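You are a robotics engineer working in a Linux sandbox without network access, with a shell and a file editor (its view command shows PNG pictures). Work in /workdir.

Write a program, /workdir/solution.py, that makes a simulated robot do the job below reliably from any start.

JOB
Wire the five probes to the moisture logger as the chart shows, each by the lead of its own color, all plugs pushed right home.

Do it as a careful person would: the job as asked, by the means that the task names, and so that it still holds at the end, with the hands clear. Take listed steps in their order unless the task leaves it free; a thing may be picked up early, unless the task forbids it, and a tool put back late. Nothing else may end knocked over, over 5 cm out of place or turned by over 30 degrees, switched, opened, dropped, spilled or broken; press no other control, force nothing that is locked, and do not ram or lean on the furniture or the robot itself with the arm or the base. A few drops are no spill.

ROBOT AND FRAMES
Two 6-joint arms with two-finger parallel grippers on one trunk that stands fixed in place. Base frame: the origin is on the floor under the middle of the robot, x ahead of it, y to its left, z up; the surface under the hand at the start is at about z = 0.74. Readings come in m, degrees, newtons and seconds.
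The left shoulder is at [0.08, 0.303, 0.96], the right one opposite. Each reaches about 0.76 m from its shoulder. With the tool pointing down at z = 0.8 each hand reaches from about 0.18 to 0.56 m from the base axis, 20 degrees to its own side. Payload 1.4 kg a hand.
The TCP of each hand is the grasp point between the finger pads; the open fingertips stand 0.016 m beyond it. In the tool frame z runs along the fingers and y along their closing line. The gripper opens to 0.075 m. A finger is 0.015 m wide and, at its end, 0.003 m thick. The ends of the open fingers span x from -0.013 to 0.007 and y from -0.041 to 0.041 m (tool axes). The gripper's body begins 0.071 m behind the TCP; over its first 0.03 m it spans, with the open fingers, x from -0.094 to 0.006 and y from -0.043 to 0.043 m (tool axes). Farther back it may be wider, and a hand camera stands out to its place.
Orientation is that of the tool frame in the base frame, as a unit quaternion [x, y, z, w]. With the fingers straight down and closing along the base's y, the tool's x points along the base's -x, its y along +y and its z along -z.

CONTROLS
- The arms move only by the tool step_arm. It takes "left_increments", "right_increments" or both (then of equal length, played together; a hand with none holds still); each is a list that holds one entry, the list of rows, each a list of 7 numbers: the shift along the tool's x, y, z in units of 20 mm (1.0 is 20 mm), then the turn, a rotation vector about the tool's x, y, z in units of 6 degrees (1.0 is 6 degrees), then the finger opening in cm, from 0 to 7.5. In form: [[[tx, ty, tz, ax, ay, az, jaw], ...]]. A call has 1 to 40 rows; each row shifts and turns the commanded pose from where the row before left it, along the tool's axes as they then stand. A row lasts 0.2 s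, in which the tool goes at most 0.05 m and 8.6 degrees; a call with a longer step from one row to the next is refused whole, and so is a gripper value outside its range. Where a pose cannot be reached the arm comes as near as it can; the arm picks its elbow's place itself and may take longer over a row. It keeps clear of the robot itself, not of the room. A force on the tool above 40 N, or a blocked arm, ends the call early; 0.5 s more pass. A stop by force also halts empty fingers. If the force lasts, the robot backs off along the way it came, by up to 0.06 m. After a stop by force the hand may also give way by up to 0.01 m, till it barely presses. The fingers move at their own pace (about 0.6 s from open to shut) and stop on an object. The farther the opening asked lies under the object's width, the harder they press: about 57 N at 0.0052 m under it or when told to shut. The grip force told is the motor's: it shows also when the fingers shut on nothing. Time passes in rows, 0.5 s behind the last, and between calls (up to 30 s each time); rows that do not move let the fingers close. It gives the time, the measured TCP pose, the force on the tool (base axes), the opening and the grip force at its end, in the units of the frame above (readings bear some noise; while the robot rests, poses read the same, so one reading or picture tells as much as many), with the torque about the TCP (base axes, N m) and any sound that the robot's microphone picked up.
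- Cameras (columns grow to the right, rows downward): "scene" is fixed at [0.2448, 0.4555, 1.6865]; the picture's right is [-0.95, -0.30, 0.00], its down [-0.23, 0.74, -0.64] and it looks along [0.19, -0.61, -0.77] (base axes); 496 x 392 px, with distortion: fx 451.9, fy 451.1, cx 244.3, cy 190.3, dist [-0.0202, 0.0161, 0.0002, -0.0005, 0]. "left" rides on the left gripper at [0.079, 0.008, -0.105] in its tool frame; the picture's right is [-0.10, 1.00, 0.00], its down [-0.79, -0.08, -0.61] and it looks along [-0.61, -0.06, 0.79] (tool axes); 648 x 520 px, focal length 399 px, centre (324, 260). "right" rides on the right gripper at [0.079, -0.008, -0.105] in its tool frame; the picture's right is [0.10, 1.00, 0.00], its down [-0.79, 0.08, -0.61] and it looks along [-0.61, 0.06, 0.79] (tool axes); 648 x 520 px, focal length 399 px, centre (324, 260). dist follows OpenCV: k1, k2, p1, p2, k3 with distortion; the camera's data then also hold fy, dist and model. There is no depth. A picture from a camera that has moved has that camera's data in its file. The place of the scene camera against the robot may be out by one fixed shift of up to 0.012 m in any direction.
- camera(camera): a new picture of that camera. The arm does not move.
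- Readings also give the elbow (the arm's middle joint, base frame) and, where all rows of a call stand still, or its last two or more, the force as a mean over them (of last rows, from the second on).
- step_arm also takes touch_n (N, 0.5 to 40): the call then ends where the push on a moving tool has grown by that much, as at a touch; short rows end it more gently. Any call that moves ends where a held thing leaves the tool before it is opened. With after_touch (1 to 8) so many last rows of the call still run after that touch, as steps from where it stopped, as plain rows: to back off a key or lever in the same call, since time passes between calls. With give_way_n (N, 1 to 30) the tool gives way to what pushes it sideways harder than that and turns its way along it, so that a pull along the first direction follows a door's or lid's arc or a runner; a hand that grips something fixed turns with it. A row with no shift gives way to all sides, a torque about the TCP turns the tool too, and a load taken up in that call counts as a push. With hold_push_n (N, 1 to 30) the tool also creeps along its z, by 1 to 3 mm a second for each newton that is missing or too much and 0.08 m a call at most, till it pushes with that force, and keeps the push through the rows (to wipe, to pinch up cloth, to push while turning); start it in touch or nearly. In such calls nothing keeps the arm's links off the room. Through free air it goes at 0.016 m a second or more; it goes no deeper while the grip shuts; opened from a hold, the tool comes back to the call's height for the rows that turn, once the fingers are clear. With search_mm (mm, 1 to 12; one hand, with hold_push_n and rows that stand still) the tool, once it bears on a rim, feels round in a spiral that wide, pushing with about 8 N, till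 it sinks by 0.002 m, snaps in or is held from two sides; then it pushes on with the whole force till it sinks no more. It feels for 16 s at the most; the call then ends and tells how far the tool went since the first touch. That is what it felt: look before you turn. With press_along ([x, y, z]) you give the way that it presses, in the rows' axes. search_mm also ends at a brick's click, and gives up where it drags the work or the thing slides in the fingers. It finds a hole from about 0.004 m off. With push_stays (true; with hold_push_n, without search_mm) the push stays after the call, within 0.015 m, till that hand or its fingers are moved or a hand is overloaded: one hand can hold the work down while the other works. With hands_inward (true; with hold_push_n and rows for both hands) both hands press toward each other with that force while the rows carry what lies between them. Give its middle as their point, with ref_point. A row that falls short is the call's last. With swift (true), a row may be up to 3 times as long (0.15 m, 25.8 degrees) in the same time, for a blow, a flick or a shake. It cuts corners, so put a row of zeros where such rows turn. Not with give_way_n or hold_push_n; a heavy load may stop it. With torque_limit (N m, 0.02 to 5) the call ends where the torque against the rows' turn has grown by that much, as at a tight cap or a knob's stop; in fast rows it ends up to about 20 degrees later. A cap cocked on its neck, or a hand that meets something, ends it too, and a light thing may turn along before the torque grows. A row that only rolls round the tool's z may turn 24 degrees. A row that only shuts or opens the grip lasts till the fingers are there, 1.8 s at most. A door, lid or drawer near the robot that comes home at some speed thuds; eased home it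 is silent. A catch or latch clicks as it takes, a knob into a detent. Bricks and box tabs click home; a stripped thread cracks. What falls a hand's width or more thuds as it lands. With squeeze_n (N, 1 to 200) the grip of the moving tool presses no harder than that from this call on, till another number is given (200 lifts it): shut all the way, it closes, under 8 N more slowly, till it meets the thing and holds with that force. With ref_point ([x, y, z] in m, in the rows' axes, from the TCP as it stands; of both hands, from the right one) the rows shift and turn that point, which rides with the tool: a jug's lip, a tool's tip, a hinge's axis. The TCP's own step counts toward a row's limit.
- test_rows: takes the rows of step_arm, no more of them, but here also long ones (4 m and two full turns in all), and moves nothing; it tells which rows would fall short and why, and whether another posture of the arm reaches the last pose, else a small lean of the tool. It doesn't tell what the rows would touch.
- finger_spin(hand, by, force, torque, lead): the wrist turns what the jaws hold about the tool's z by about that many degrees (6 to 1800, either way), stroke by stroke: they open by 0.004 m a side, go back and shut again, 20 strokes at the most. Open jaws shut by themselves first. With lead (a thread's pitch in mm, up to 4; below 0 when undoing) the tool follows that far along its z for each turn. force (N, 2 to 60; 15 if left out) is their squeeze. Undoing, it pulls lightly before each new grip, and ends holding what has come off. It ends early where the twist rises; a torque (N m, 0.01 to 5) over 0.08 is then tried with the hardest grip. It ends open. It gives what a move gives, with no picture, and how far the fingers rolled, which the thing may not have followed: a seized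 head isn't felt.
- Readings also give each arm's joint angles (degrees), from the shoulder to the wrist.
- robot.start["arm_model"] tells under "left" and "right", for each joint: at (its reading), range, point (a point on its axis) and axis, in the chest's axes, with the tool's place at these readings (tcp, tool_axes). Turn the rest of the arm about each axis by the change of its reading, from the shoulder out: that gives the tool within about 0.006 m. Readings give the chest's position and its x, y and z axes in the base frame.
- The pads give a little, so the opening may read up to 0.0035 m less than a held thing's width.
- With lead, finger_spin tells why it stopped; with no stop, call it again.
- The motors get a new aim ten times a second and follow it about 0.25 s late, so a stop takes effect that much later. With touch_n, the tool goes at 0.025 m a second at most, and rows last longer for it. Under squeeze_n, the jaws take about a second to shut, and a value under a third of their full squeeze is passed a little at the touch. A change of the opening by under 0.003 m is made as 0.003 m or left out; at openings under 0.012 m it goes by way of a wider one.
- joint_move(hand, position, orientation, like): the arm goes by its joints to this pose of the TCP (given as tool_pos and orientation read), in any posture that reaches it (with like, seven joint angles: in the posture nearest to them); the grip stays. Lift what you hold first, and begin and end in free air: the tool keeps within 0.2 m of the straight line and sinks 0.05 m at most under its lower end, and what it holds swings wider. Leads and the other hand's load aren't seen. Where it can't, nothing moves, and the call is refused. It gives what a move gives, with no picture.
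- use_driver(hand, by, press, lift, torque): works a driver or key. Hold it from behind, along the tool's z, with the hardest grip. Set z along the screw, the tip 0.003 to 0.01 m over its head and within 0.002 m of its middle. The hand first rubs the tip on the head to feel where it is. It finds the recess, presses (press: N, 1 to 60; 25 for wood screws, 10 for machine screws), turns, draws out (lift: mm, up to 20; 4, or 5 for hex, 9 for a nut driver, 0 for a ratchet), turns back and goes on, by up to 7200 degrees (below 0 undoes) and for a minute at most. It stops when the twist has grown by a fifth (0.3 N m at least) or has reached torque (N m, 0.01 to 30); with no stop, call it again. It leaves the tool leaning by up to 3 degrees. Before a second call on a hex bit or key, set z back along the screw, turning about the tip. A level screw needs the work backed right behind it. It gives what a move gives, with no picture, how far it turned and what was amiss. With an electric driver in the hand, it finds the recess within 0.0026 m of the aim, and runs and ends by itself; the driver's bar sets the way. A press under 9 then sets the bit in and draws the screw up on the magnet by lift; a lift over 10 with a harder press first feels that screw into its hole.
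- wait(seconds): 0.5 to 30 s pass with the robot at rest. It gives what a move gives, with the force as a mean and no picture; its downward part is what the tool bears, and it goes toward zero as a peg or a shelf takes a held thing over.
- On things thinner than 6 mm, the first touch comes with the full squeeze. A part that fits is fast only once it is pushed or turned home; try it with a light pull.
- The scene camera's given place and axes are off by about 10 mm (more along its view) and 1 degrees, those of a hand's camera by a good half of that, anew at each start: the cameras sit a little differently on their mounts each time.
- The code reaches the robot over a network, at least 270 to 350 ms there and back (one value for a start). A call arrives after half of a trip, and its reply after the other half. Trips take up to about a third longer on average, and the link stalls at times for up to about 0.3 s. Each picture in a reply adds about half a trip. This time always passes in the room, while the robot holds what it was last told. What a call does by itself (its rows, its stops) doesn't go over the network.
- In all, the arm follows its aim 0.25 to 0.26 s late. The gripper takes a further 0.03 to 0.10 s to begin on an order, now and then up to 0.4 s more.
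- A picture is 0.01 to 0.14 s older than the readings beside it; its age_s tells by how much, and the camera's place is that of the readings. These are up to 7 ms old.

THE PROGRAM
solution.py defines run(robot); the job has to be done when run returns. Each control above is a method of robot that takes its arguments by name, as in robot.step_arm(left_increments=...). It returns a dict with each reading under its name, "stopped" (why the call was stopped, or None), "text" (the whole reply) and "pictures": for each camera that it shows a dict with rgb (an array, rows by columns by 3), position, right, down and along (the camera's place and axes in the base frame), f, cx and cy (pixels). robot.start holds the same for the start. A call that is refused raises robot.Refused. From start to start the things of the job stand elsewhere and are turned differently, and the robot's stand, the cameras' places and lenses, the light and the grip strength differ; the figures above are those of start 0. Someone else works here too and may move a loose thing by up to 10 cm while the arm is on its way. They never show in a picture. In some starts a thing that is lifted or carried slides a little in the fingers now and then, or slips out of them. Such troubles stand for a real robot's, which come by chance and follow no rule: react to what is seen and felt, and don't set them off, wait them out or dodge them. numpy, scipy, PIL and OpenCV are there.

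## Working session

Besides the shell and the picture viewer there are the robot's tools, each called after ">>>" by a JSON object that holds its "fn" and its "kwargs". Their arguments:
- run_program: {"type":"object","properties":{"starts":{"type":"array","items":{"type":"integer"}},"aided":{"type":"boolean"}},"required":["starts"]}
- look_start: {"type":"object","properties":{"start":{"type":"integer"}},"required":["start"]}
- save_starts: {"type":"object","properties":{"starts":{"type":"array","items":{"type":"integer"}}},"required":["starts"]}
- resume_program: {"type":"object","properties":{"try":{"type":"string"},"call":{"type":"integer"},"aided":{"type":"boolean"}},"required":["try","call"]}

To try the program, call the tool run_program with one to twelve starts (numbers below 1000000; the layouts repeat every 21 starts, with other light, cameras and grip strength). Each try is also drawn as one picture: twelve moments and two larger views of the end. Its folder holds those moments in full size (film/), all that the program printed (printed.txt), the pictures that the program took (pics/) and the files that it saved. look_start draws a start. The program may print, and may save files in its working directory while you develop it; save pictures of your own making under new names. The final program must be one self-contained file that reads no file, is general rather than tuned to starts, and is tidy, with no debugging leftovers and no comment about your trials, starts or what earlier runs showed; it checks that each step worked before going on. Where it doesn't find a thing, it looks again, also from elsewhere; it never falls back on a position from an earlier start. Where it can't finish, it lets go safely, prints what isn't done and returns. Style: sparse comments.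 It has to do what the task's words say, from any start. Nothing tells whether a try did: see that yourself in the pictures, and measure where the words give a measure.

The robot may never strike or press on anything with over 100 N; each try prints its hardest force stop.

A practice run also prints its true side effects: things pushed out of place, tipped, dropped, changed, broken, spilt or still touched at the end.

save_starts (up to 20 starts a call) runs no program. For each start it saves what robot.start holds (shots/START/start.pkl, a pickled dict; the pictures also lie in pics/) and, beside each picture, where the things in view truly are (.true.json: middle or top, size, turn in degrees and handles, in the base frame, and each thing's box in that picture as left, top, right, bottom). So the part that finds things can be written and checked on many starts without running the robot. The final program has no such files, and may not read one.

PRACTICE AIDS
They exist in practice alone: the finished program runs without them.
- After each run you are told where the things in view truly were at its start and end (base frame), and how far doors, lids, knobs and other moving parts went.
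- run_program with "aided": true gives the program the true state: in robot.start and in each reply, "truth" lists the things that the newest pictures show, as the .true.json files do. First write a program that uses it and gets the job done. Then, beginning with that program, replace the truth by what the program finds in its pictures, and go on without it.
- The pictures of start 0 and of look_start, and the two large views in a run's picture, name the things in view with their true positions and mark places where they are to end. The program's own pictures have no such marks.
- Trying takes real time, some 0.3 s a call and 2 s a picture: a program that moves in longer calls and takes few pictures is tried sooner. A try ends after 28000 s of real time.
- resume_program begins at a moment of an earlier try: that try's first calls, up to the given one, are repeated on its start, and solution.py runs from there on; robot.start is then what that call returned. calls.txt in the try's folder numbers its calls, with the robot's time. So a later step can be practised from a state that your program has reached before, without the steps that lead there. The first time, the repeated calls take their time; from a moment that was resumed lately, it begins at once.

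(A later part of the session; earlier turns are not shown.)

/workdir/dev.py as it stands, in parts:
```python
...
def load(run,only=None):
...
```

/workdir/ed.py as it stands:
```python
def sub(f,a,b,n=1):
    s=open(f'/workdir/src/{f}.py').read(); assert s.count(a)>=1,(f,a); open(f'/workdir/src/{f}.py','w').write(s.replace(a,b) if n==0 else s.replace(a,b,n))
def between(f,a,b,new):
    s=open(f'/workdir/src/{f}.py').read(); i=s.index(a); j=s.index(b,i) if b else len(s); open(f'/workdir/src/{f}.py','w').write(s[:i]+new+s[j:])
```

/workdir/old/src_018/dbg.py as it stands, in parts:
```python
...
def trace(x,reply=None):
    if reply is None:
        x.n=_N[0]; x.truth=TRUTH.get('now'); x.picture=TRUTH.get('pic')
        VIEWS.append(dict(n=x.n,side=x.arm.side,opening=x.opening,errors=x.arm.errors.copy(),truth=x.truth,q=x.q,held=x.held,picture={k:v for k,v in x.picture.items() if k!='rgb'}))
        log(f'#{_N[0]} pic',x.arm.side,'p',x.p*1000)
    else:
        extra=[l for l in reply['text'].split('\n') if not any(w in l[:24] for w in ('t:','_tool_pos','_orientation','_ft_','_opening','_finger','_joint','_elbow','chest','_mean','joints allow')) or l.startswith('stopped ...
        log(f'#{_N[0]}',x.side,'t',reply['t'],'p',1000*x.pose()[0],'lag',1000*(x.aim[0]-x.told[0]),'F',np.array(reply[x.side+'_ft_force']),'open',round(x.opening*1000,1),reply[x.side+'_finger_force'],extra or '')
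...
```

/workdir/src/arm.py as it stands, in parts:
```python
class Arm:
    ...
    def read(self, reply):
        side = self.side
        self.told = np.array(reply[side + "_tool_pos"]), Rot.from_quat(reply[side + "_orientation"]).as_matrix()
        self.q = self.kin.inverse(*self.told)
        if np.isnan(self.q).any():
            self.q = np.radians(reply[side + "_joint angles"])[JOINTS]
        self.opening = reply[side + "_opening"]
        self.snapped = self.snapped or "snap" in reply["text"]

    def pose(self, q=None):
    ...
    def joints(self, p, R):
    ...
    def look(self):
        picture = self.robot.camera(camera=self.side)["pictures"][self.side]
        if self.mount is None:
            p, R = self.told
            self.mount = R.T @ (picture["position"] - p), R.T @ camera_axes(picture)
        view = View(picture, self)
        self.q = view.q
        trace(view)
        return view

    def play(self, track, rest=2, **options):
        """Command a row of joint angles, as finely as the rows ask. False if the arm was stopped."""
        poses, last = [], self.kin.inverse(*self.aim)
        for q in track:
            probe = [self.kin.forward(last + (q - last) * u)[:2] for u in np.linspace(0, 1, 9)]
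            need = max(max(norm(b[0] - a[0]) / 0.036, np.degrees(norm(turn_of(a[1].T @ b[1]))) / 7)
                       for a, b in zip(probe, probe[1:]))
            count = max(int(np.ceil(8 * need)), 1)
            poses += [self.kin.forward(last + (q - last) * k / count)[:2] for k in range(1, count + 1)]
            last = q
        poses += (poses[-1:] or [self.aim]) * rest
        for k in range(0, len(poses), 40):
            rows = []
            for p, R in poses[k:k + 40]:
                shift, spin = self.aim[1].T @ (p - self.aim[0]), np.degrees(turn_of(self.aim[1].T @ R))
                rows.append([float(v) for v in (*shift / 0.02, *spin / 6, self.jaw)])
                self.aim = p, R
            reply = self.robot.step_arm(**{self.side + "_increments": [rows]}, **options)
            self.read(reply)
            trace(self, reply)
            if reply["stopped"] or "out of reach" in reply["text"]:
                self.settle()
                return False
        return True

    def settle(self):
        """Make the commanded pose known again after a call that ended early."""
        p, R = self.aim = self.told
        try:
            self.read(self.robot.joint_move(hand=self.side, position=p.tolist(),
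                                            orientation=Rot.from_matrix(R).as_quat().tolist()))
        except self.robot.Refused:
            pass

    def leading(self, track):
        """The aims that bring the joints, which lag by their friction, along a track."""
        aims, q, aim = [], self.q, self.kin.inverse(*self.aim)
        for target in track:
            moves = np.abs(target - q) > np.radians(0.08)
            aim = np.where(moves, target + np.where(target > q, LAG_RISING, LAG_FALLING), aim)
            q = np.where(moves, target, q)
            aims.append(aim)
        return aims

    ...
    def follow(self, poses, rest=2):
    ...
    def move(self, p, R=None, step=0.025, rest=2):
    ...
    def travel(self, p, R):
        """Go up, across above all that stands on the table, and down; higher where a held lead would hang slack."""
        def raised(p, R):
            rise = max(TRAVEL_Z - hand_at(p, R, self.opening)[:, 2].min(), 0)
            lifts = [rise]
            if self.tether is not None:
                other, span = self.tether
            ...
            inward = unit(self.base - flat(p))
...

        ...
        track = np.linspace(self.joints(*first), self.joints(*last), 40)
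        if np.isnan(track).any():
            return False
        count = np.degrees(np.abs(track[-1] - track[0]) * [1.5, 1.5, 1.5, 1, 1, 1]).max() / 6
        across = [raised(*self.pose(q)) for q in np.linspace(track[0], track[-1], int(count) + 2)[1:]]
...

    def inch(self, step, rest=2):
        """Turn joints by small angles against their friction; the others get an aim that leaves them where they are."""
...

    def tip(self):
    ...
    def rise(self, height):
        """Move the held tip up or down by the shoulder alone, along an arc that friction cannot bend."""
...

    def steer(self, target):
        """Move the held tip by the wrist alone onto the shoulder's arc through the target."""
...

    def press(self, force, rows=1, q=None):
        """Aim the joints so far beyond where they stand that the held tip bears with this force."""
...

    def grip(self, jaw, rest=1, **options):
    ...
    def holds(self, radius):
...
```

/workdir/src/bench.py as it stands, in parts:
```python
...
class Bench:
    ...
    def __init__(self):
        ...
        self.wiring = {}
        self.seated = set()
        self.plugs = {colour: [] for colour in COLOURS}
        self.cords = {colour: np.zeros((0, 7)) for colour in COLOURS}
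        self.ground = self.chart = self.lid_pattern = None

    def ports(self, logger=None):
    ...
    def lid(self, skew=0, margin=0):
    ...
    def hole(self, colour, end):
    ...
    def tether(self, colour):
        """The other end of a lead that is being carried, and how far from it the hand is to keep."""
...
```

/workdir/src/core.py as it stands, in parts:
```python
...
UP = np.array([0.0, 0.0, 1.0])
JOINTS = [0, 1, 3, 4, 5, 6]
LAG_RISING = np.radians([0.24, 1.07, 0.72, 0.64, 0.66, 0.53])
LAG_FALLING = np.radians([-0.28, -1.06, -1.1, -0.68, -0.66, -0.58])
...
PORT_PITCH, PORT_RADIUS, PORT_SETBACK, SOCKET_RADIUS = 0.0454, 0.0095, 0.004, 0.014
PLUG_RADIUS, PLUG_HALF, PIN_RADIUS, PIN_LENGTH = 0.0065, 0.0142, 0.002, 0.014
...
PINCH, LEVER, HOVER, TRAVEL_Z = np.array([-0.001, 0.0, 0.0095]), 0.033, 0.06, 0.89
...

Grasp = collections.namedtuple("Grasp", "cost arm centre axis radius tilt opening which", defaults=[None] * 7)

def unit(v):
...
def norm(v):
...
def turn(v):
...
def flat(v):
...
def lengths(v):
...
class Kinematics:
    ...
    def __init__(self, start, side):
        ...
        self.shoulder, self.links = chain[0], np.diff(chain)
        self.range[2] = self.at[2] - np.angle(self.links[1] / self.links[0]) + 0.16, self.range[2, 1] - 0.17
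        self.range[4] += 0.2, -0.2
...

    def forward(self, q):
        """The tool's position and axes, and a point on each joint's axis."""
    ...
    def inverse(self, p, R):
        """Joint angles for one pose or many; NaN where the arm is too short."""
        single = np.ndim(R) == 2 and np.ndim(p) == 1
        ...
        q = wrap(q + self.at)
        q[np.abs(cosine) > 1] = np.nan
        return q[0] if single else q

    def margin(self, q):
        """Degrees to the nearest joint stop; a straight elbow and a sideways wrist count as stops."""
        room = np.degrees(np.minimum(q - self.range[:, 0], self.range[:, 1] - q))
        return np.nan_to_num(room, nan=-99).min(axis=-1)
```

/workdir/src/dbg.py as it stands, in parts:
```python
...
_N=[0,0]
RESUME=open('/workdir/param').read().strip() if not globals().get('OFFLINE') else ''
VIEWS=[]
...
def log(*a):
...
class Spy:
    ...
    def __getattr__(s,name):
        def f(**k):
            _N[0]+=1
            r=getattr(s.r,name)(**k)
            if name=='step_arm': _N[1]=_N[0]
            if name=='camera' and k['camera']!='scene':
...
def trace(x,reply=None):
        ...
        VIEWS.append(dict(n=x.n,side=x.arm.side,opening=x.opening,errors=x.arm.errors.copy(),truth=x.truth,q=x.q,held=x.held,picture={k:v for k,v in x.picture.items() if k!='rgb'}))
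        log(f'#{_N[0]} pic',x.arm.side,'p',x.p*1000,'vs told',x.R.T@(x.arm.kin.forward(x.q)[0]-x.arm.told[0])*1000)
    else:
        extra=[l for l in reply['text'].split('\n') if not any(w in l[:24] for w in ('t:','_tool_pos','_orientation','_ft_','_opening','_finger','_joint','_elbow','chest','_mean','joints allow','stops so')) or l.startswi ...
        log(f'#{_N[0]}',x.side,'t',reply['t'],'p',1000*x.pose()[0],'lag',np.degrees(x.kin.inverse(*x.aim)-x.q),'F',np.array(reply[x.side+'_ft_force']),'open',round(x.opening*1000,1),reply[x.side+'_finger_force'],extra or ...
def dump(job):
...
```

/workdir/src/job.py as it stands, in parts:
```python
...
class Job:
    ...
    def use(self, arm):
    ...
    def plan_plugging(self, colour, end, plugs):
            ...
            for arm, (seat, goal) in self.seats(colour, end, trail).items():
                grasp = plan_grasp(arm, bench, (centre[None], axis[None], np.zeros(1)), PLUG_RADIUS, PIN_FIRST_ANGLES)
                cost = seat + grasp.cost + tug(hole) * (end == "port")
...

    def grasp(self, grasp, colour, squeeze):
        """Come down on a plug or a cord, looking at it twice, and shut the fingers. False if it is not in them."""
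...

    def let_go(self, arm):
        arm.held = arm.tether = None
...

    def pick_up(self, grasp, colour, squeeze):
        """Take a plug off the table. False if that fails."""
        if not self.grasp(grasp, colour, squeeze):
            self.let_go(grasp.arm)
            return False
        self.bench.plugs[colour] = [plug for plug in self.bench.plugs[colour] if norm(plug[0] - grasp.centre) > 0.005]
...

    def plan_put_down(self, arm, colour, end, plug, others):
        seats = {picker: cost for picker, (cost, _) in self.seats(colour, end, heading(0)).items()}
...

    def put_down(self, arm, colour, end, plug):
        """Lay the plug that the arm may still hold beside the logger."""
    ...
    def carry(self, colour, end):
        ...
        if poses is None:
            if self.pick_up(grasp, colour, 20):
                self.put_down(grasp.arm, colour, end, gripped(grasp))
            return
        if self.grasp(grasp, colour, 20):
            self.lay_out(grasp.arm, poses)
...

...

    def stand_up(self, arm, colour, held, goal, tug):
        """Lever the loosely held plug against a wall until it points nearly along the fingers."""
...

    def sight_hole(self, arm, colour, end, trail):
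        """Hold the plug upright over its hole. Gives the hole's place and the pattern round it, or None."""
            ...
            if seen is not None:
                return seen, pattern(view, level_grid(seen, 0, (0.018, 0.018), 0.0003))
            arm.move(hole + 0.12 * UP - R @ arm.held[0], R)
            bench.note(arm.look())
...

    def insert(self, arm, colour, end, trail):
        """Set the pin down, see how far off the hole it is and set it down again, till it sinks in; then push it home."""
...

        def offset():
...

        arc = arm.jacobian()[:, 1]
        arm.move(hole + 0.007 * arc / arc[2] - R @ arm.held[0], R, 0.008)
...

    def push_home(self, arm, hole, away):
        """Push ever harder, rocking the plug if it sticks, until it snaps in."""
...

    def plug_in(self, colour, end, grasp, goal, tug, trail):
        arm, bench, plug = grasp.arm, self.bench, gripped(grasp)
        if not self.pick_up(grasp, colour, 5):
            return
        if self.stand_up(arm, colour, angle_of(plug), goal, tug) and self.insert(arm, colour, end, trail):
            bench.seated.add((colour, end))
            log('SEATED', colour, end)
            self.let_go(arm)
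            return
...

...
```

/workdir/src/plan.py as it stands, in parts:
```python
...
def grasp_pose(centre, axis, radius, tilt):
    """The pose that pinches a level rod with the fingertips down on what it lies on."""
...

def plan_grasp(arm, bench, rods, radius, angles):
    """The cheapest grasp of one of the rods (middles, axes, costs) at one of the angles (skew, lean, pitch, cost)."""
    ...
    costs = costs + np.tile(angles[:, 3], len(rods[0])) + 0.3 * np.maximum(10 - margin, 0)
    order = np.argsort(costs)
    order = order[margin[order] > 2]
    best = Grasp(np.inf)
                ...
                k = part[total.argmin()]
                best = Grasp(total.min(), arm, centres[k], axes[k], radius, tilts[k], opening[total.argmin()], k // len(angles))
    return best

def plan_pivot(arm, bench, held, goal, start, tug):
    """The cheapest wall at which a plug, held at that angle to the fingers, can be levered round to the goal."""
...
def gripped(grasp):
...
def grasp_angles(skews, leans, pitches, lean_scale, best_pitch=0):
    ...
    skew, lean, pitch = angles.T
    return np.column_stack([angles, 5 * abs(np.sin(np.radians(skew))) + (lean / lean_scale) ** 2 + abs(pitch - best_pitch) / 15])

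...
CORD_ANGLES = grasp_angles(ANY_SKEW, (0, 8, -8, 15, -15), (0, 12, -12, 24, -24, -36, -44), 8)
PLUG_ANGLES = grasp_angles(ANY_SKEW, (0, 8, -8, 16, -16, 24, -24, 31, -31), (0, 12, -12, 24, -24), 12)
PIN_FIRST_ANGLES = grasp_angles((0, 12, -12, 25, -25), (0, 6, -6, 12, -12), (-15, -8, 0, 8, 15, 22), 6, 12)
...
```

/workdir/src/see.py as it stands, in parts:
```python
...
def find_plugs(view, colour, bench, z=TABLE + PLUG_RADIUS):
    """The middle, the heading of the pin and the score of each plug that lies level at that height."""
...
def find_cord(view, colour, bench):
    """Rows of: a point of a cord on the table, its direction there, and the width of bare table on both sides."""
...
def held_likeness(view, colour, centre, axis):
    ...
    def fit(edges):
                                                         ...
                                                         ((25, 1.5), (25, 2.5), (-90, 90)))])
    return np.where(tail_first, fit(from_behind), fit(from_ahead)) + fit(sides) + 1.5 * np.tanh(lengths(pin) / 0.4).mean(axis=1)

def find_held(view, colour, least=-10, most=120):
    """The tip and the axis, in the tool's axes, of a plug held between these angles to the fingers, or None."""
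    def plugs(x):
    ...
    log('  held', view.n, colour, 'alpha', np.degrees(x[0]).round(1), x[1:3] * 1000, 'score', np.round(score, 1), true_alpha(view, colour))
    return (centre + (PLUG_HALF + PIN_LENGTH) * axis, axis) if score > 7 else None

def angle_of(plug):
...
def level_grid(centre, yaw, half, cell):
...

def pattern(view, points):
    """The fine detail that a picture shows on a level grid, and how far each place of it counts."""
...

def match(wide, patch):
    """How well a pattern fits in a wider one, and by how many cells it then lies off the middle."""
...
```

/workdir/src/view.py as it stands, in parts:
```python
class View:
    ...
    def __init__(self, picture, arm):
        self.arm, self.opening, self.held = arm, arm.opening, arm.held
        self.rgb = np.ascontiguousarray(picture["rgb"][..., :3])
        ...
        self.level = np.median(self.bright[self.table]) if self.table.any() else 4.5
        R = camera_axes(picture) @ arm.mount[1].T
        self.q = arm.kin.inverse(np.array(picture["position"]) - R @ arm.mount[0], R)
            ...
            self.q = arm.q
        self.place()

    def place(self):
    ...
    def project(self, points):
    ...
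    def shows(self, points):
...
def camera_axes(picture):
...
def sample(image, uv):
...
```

```bash
cd /workdir && python3 - <<'E'
from ed import sub, between
# core
sub('core',"np.angle(self.links[1] / self.links[0]) + 0.16,","np.angle(self.links[1] / self.links[0]) + 0.35,")
sub('core','''"""Joint angles for one pose or many; NaN where the arm is too short."""''','''"""Joint angles for one pose or many; the elbow is straight where the arm is too short."""''')
sub('core',"        q[np.abs(cosine) > 1] = np.nan\n","")
between('core',"        room = np.degrees(np.minimum(q - self.range[:, 0]",None,"        return np.degrees(np.minimum(q - self.range[:, 0], self.range[:, 1] - q)).min(axis=-1)\n")
# view
between('view',"        R = camera_axes(picture) @ arm.mount[1].T","        self.place()","")
sub('view',"self.arm, self.opening, self.held = arm, arm.opening, arm.held","self.arm, self.q, self.opening, self.held = arm, arm.q, arm.opening, arm.held")
# arm
sub('arm','''        if np.isnan(self.q).any():
            self.q = np.radians(reply[side + "_joint angles"])[JOINTS]
''','''        self.flipped = np.radians(reply[side + "_joint angles"][3]) < self.kin.range[2, 0] - 0.35
''')
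sub('arm',"        self.q = view.q\n","")
sub('arm','''or "out of reach" in reply["text"]:''','''or "out of reach" in reply["text"] or self.flipped:''')
between('arm',"    def settle","    def leading",'''    def settle(self):
        """Make the commanded pose known again, with the elbow up, after a call that ended early."""
        q = np.clip(self.q, *self.kin.range.T)
        p, R = self.aim = self.kin.forward(q)[:2]
        try:
            self.read(self.robot.joint_move(hand=self.side, position=p.tolist(), like=np.insert(np.degrees(q), 2, 0).tolist(),
                                            orientation=Rot.from_matrix(R).as_quat().tolist()))
        except self.robot.Refused as refusal:
            log('! refused', refusal)
            self.aim = self.told

''')
sub('arm','''        if np.isnan(track).any():
            return False
''','''        if self.kin.margin(track[-1]) < -3:
            return False
''')
between('arm',"    def inch","    def tip",'''    def inch(self, step, rows=1):
        """Turn joints by small angles against their friction; the others get an aim that leaves them where they are."""
        lag = np.where(step > 0, LAG_RISING, LAG_FALLING)
        lead = (self.kin.inverse(*self.aim) - self.q) / lag
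        lead = lag * np.where(lead > 0.4, np.minimum(lead, 2), 0.9)
        aim = np.where(abs(step) > 0.001, step + lead, (LAG_RISING + LAG_FALLING) / 2)
        return self.play([self.q + aim - step * rest for rest in np.linspace(0, 1, rows)[::-1]])

''')
between('arm',"    def steer","    def press",'''    def touch_down(self, z, known):
        """Lower the held tip onto a surface at about that height, or at just that height if it is known."""
        self.rise(z - 0.003 - self.tip()[2])
        for _ in range(6):
            if (known and self.tip()[2] < z + 0.0006) or self.rise(-0.004) > -0.002:
                break

    def steer(self, target):
        """Move the held tip by the wrist alone onto the shoulder's arc through the target."""
        for _ in range(4):
            step, jacobian = np.zeros(6), self.jacobian()
            step[3:5] = np.linalg.solve(jacobian[:, [1, 3, 4]], target - self.tip())[1:]
            log('  steer', np.degrees(step[3:5] * 10))
            if norm(jacobian @ step) < 0.0004:
                break
            self.inch(np.clip(step, -0.04, 0.04), 4)

''')
# see
between('see',"def pattern","def match",'''def pattern(view, points, window=True):
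    """The fine detail that a picture shows on a level grid, and how far each place of it counts."""
    plan = sample(view.tone, view.project(points))
    seen = cv2.GaussianBlur(np.float32(cv2.erode(np.uint8(view.shows(points)), np.ones((7, 7))) * window), (0, 0), 1.5)
    detail = cv2.GaussianBlur(plan, (0, 0), 1) - cv2.GaussianBlur(plan, (0, 0), 2.5)
    return detail * (seen / np.hypot(lengths(detail), 0.08))[..., None], seen


''')
sub('see','''    return np.where(tail_first, fit(from_behind), fit(from_ahead)) +''','''    return np.where(tail_first, fit(from_behind), fit(from_ahead) - 0.5) +''')
sub('see',"if score > 7 else None","if score > 6.7 else None")
# job
sub('job','''                return seen, pattern(view, level_grid(seen, 0, (0.018, 0.018), 0.0003))
''','''                grid = level_grid(seen, 0, (0.018, 0.018), 0.0003)
                return seen, pattern(view, grid, lengths(grid - seen) < 0.002 + (PORT_RADIUS if end == "port" else SOCKET_RADIUS))
''')
between('job',"        arc = arm.jacobian()[:, 1]","    def push_home",'''        arc, target = arm.jacobian()[:, 1], hole + 0.003 * away + 0.002 * aside
        arm.move(target + 0.01 * arc / arc[2] - R @ arm.held[0], R, 0.008)
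        arm.snapped, level, near = False, None, 0
        for _ in range(12):
            if not arm.holds(PLUG_RADIUS):
                return False
            arm.steer(target)
            arm.touch_down(level or hole[2], bool(level))
            miss, z = offset(), arm.tip()[2]
            level = z if level is None or abs(z - level - 0.001) < 0.003 or z > level else level
            if abs(miss @ aside) < 0.0025 and miss @ away < 0.0025:
                if 0.0006 < norm(miss) < 0.0025:
                    arm.press(-4 * UP - 2 * unit(miss))
                arm.press(-12 * UP, 3)
                log('  pressed', round((arm.tip()[2] - level) * 1000, 1))
                if arm.snapped or (arm.tip()[2] < level - 0.0035 and offset() @ away < -0.003):
                    return self.push_home(arm, hole, away)
                arm.press(-UP, 2)
                miss = offset()
                near += norm(miss) < 0.0012
            target = arm.tip() - miss + 0.0004 * min(near, 4) * turn(UP * 2.4 * near) @ away
            arm.rise(level + 0.005 - arm.tip()[2] + 0.01 * (miss @ away < -0.006))
        return False

''')
between('job',"    def stand_up","    def sight_hole",'''    def sight_plug(self, arm, colour, *angles):
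        """How the plug sits in the fingers, looked at from more than one place if need be; None if it is gone."""
        for _ in range(3):
            if not arm.holds(PLUG_RADIUS):
                break
            plug = find_held(arm.look(), colour, *angles)
            if plug is not None:
                return plug
            p, R = arm.pose()
            arm.move(p + 0.03 * UP + 0.03 * unit(arm.base - flat(p)), R)
        return None

    def stand_up(self, arm, colour, held, goal, tug):
        """Lever the loosely held plug against a wall until it points nearly along the fingers."""
        plug = self.sight_plug(arm, colour, held - 8, held + 8)
        for stroke in range(3):
            wall = plan_pivot(arm, self.bench, held, goal, arm.pose()[0], tug)[1]
            if plug is None or wall is None:
                return False
            point, inward = wall
            log('wall', point * 1000, inward[:2] * 100)
            path = functools.partial(pivot_path, point - 0.003 * stroke * UP, inward, held, goal)
            (p, R), stage, angle = path(0, [0])[0], 0, held
            overlap = 0.013 + 0.005 * stroke - (norm(plug[0] - PINCH) + 0.002 - LEVER) / 2
            go = arm.move if stroke and norm(arm.pose()[0] - p) < 0.1 else arm.travel
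            if not (go(p - 0.02 * inward + 0.05 * UP, R) and arm.move(p - 0.015 * inward, R, rest=0)):
                return False
            arm.grip(0, 2, squeeze_n=5)
            while angle > goal + 4 and stage < (1.3 if angle < 90 else 0.99) and arm.holds(PLUG_RADIUS):
                step = np.clip((angle - goal) / 80, 0.05, 0.2) if stage else 0.6
                if not arm.follow(path(overlap, np.linspace(stage, stage + step, int(step / 0.07) + 2))):
                    break
                stage += step
                log('  stage', round(stage, 2))
                plug = find_held(arm.look(), colour, -10, 54)
                angle = 90 if plug is None else angle_of(plug)
            p, R = arm.pose()
            arm.move(p - 0.02 * inward, R, 0.01, 0)
            arm.grip(0, 2, squeeze_n=200)
            arm.move(p - 0.04 * inward + 0.05 * UP, R)
            plug = self.sight_plug(arm, colour)
            if plug is None or angle_of(plug) < goal + 15:
                break
            held = max(angle_of(plug), 60)
        arm.held = plug
        return plug is not None and 3 < angle_of(plug) < 50

''')
between('job',"    def grasp(","    def let_go",'''    def approach(self, grasp, colour):
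        """Come down over a plug or a cord, looking at it twice. Gives the grasp as it then stands, or None."""
        arm = self.use(grasp.arm)
        for gap, go in ((HOVER, arm.travel), (0.024, arm.move)):
            centre, axis = grasp.centre, grasp.axis
            p, R = grasp_pose(centre, axis, grasp.radius, grasp.tilt)
            arm.jaw = 100 * grasp.opening
            go(p - gap * R[:, 2], R)
            view = arm.look()
            if grasp.radius == PLUG_RADIUS:
                seen = [plug[:2] for plug in find_plugs(view, colour, self.bench) if plug[1] @ axis > 0.7]
            else:
                seen = [(rod[:3], rod[3:6] * np.sign(rod[3:6] @ axis)) for rod in find_cord(view, colour, self.bench)]
            seen = sorted((rod for rod in seen if norm(rod[0] - centre) < 0.02), key=lambda rod: norm(rod[0] - centre))
            log('  seen', view.n, *[((r[0] - centre) * 1000, r[1][:2] * 100) for r in seen[:1]])
            if seen:
                grasp = grasp._replace(centre=seen[0][0], axis=unit(sum(rod[1] for rod in seen[:3])))
            elif gap == HOVER and view.shows(centre + np.outer([-0.022, 0, 0.022], axis)).all():
                return None
            if arm.margin(*grasp_pose(grasp.centre, grasp.axis, grasp.radius, grasp.tilt)) < -1:
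                grasp = plan_grasp(arm, self.bench, one_rod(grasp.centre, grasp.axis), grasp.radius, grasp.angles)
                log('! replan', round(grasp.cost, 1))
                if grasp.arm is None:
                    return None
        return grasp

    def grasp(self, planned, colour):
        """Shut the fingers on a plug or a cord and lift it. Gives the grasp as it was made, or None."""
        log('grasp', planned.arm.side, planned.radius, planned.centre * 1000, 'cost', round(planned.cost, 1), Rot.from_matrix(planned.tilt).as_euler('ZXY', degrees=True), planned.opening)
        self.bench.tried.append(planned.centre)
        arm, grasp = planned.arm, self.approach(planned, colour)
        if grasp is None:
            return None
        p, R = grasp_pose(grasp.centre, grasp.axis, grasp.radius, grasp.tilt)
        p = p - 0.002 * grasp.axis * (grasp.radius == PLUG_RADIUS)
        arm.move(p - 0.014 * R[:, 2], R, rest=1)
        if norm(np.cross(arm.pose()[0] - p, R[:, 2])) > 0.002:
            arm.inch(arm.joints(p - 0.012 * R[:, 2], R) - arm.q)
        arm.move(p - 0.004 * UP, R, 0.006)
        log('  off', R.T @ (arm.pose()[0] - p) * 1000)
        if arm.pose()[0][2] < p[2] - 0.002 or abs(R[2, 1]) > 0.2:
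            arm.move(p - 0.01 * UP, R, 0.006, 1)
        arm.grip(0, squeeze_n=20)
        arm.grip(0, 2)
        if arm.holds(grasp.radius):
            arm.move(p - HOVER * R[:, 2], R, 0.015)
        log('  holds', arm.holds(grasp.radius), arm.opening)
        if arm.holds(grasp.radius):
            return grasp
        self.let_go(arm)
        return None

''')
between('job',"    def pick_up","    def plan_put_down",'''    def pick_up(self, planned, colour):
        """Take a plug off the table. Gives its tip and axis in the tool's axes, or None."""
        grasp = self.grasp(planned, colour)
        if grasp is None:
            return None
        self.bench.plugs[colour] = [plug for plug in self.bench.plugs[colour] if norm(plug[0] - planned.centre) > 0.005]
        grasp.arm.tether = self.bench.tether(colour)
        return gripped(grasp)

''')
sub('job','''            if self.pick_up(grasp, colour, 20):
                self.put_down(grasp.arm, colour, end, gripped(grasp))
            return
        if self.grasp(grasp, colour, 20):''','''            plug = self.pick_up(grasp, colour)
            if plug is not None:
                self.put_down(grasp.arm, colour, end, plug)
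        elif self.grasp(grasp, colour):''')
sub('job','''[:0]
        self.let_go(grasp.arm)''','''[:0]
            self.let_go(grasp.arm)''')
sub('job','''        arm, bench, plug = grasp.arm, self.bench, gripped(grasp)
        if not self.pick_up(grasp, colour, 5):
            return''','''        arm, bench, plug = grasp.arm, self.bench, self.pick_up(grasp, colour)
        if plug is None:
            return''')
sub('job',"(centre[None], axis[None], np.zeros(1))","one_rod(centre, axis)",0)
sub('job','''            bench.seated.add((colour, end))
''','''            bench.seated.add((colour, end))
            bench.tried.clear()
''')
sub('bench',"        self.seated = set()\n","        self.seated = set()\n        self.tried = []\n")
sub('core','"cost arm centre axis radius tilt opening which", defaults=[None] * 7','"cost arm centre axis radius tilt opening angles which", defaults=[None] * 8')
sub('plan',"opening[total.argmin()], k // len(angles))","opening[total.argmin()], angles, k // len(angles))")
sub('plan',"def plan_grasp",'''def one_rod(centre, axis):
    return centre[None], axis[None], np.zeros(1)


def plan_grasp''')
sub('plan',"    order = np.argsort(costs)\n    order = order[margin","    costs += sum(10 * (lengths(centres - centre) < 0.02) for centre in bench.tried)\n    order = np.argsort(costs)\n    order = order[margin")
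sub('plan',"(0, 12, -12, 24, -24), 12)","(0, 12, -12, 24, -24, -33, -41, 31), 12)")
sub('plan',"5 * abs(np.sin(np.radians(skew))) + (lean / lean_scale) ** 2 +","(5 + abs(lean) / 2) * abs(np.sin(np.radians(skew))) + (lean / lean_scale) ** 2 +")
# dbg
sub('dbg',"RESUME=open('/workdir/param').read().strip() if not globals().get('OFFLINE') else ''","PARAM=eval(open('/workdir/param').read().strip() or '{}') if not globals().get('OFFLINE') else {}\nRESUME=PARAM.get('resume')")
sub('dbg',"            _N[0]+=1\n","            _N[0]+=1\n            if _N[0]>PARAM.get('limit',1500): raise SystemError('limit')\n")
sub('dbg',"log(f'#{_N[0]} pic',x.arm.side,'p',x.p*1000,'vs told',x.R.T@(x.arm.kin.forward(x.q)[0]-x.arm.told[0])*1000)","log(f'#{_N[0]} pic',x.arm.side,'p',x.p*1000)")
sub('dbg',"reply[x.side+'_finger_force'],extra or '')","reply[x.side+'_finger_force'],'elbow',reply[x.side+'_joint angles'][3],round(np.degrees(x.q[2]),1),extra or '')")
E
grep -n "inch(" src/*.py; python3 - <<'E'
import sys; sys.path.insert(0,'/workdir')
from dev import *
import dev
job,V=load('019_start0',set(range(1,400,1)))
print(np.degrees(job.arms[0].kin.range))
b=job.bench; lid=b.lid(); 
b.lid_pattern=pattern(max(V[:20],key=lambda view: view.shows(lid).mean() - norm(view.origin - b.ports()[2]) / 2),lid)
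import re
old={int(l.split()[1]):float(l.split()[2]) for l in open('runs/019_start0/log.txt') if re.match(r'  lid \d',l)}
print([(v.n,old[v.n],round(float(match(pattern(v,b.lid(0,0.008)),b.lid_pattern)[0]),2)) for v in V if v.n in old])
E
```

```text
src/arm.py:134:    def inch(self, step, rows=1):
src/arm.py:154:        self.inch(np.eye(6)[1] * height / self.jacobian()[2, 1])
src/arm.py:172:            self.inch(np.clip(step, -0.04, 0.04), 4)
src/job.py:195:            arm.inch(arm.joints(p - 0.012 * R[:, 2], R) - arm.q)
[[-148.   173. ]
 [ -88.   118. ]
 [  33.8  165.3]
 [ -88.    88. ]
 [  13.5  166.5]
 [-118.   118. ]]
[(18, 0.66, 0.5), (24, 0.79, 0.74), (26, 0.76, 0.7), (30, 0.83, 0.76), (34, 0.81, 0.73), (36, 0.74, 0.65), (38, 0.6, 0.53), (43, 0.72, 0.57), (45, 0.85, 0.77), (47, 0.82, 0.75), (49, 0.91, 0.89), (51, 0.79, 0.73), (57, 0.54, 0.49), (59, 0.53, 0.47), (89, 0.81, 0.76), (179, 0.5, 0.47), (208, 0.82, 0.75), (291, 0.75, 0.64), (321, 0.66, 0.58), (344, 0.67, 0.6), (350, 0.68, 0.63), (356, 0.69, 0.63), (362, 0.68, 0.62), (368, 0.69, 0.63), (374, 0.69, 0.63), (380, 0.69, 0.65), (386, 0.68, 0.63), (392, 0.66, 0.6)]
```

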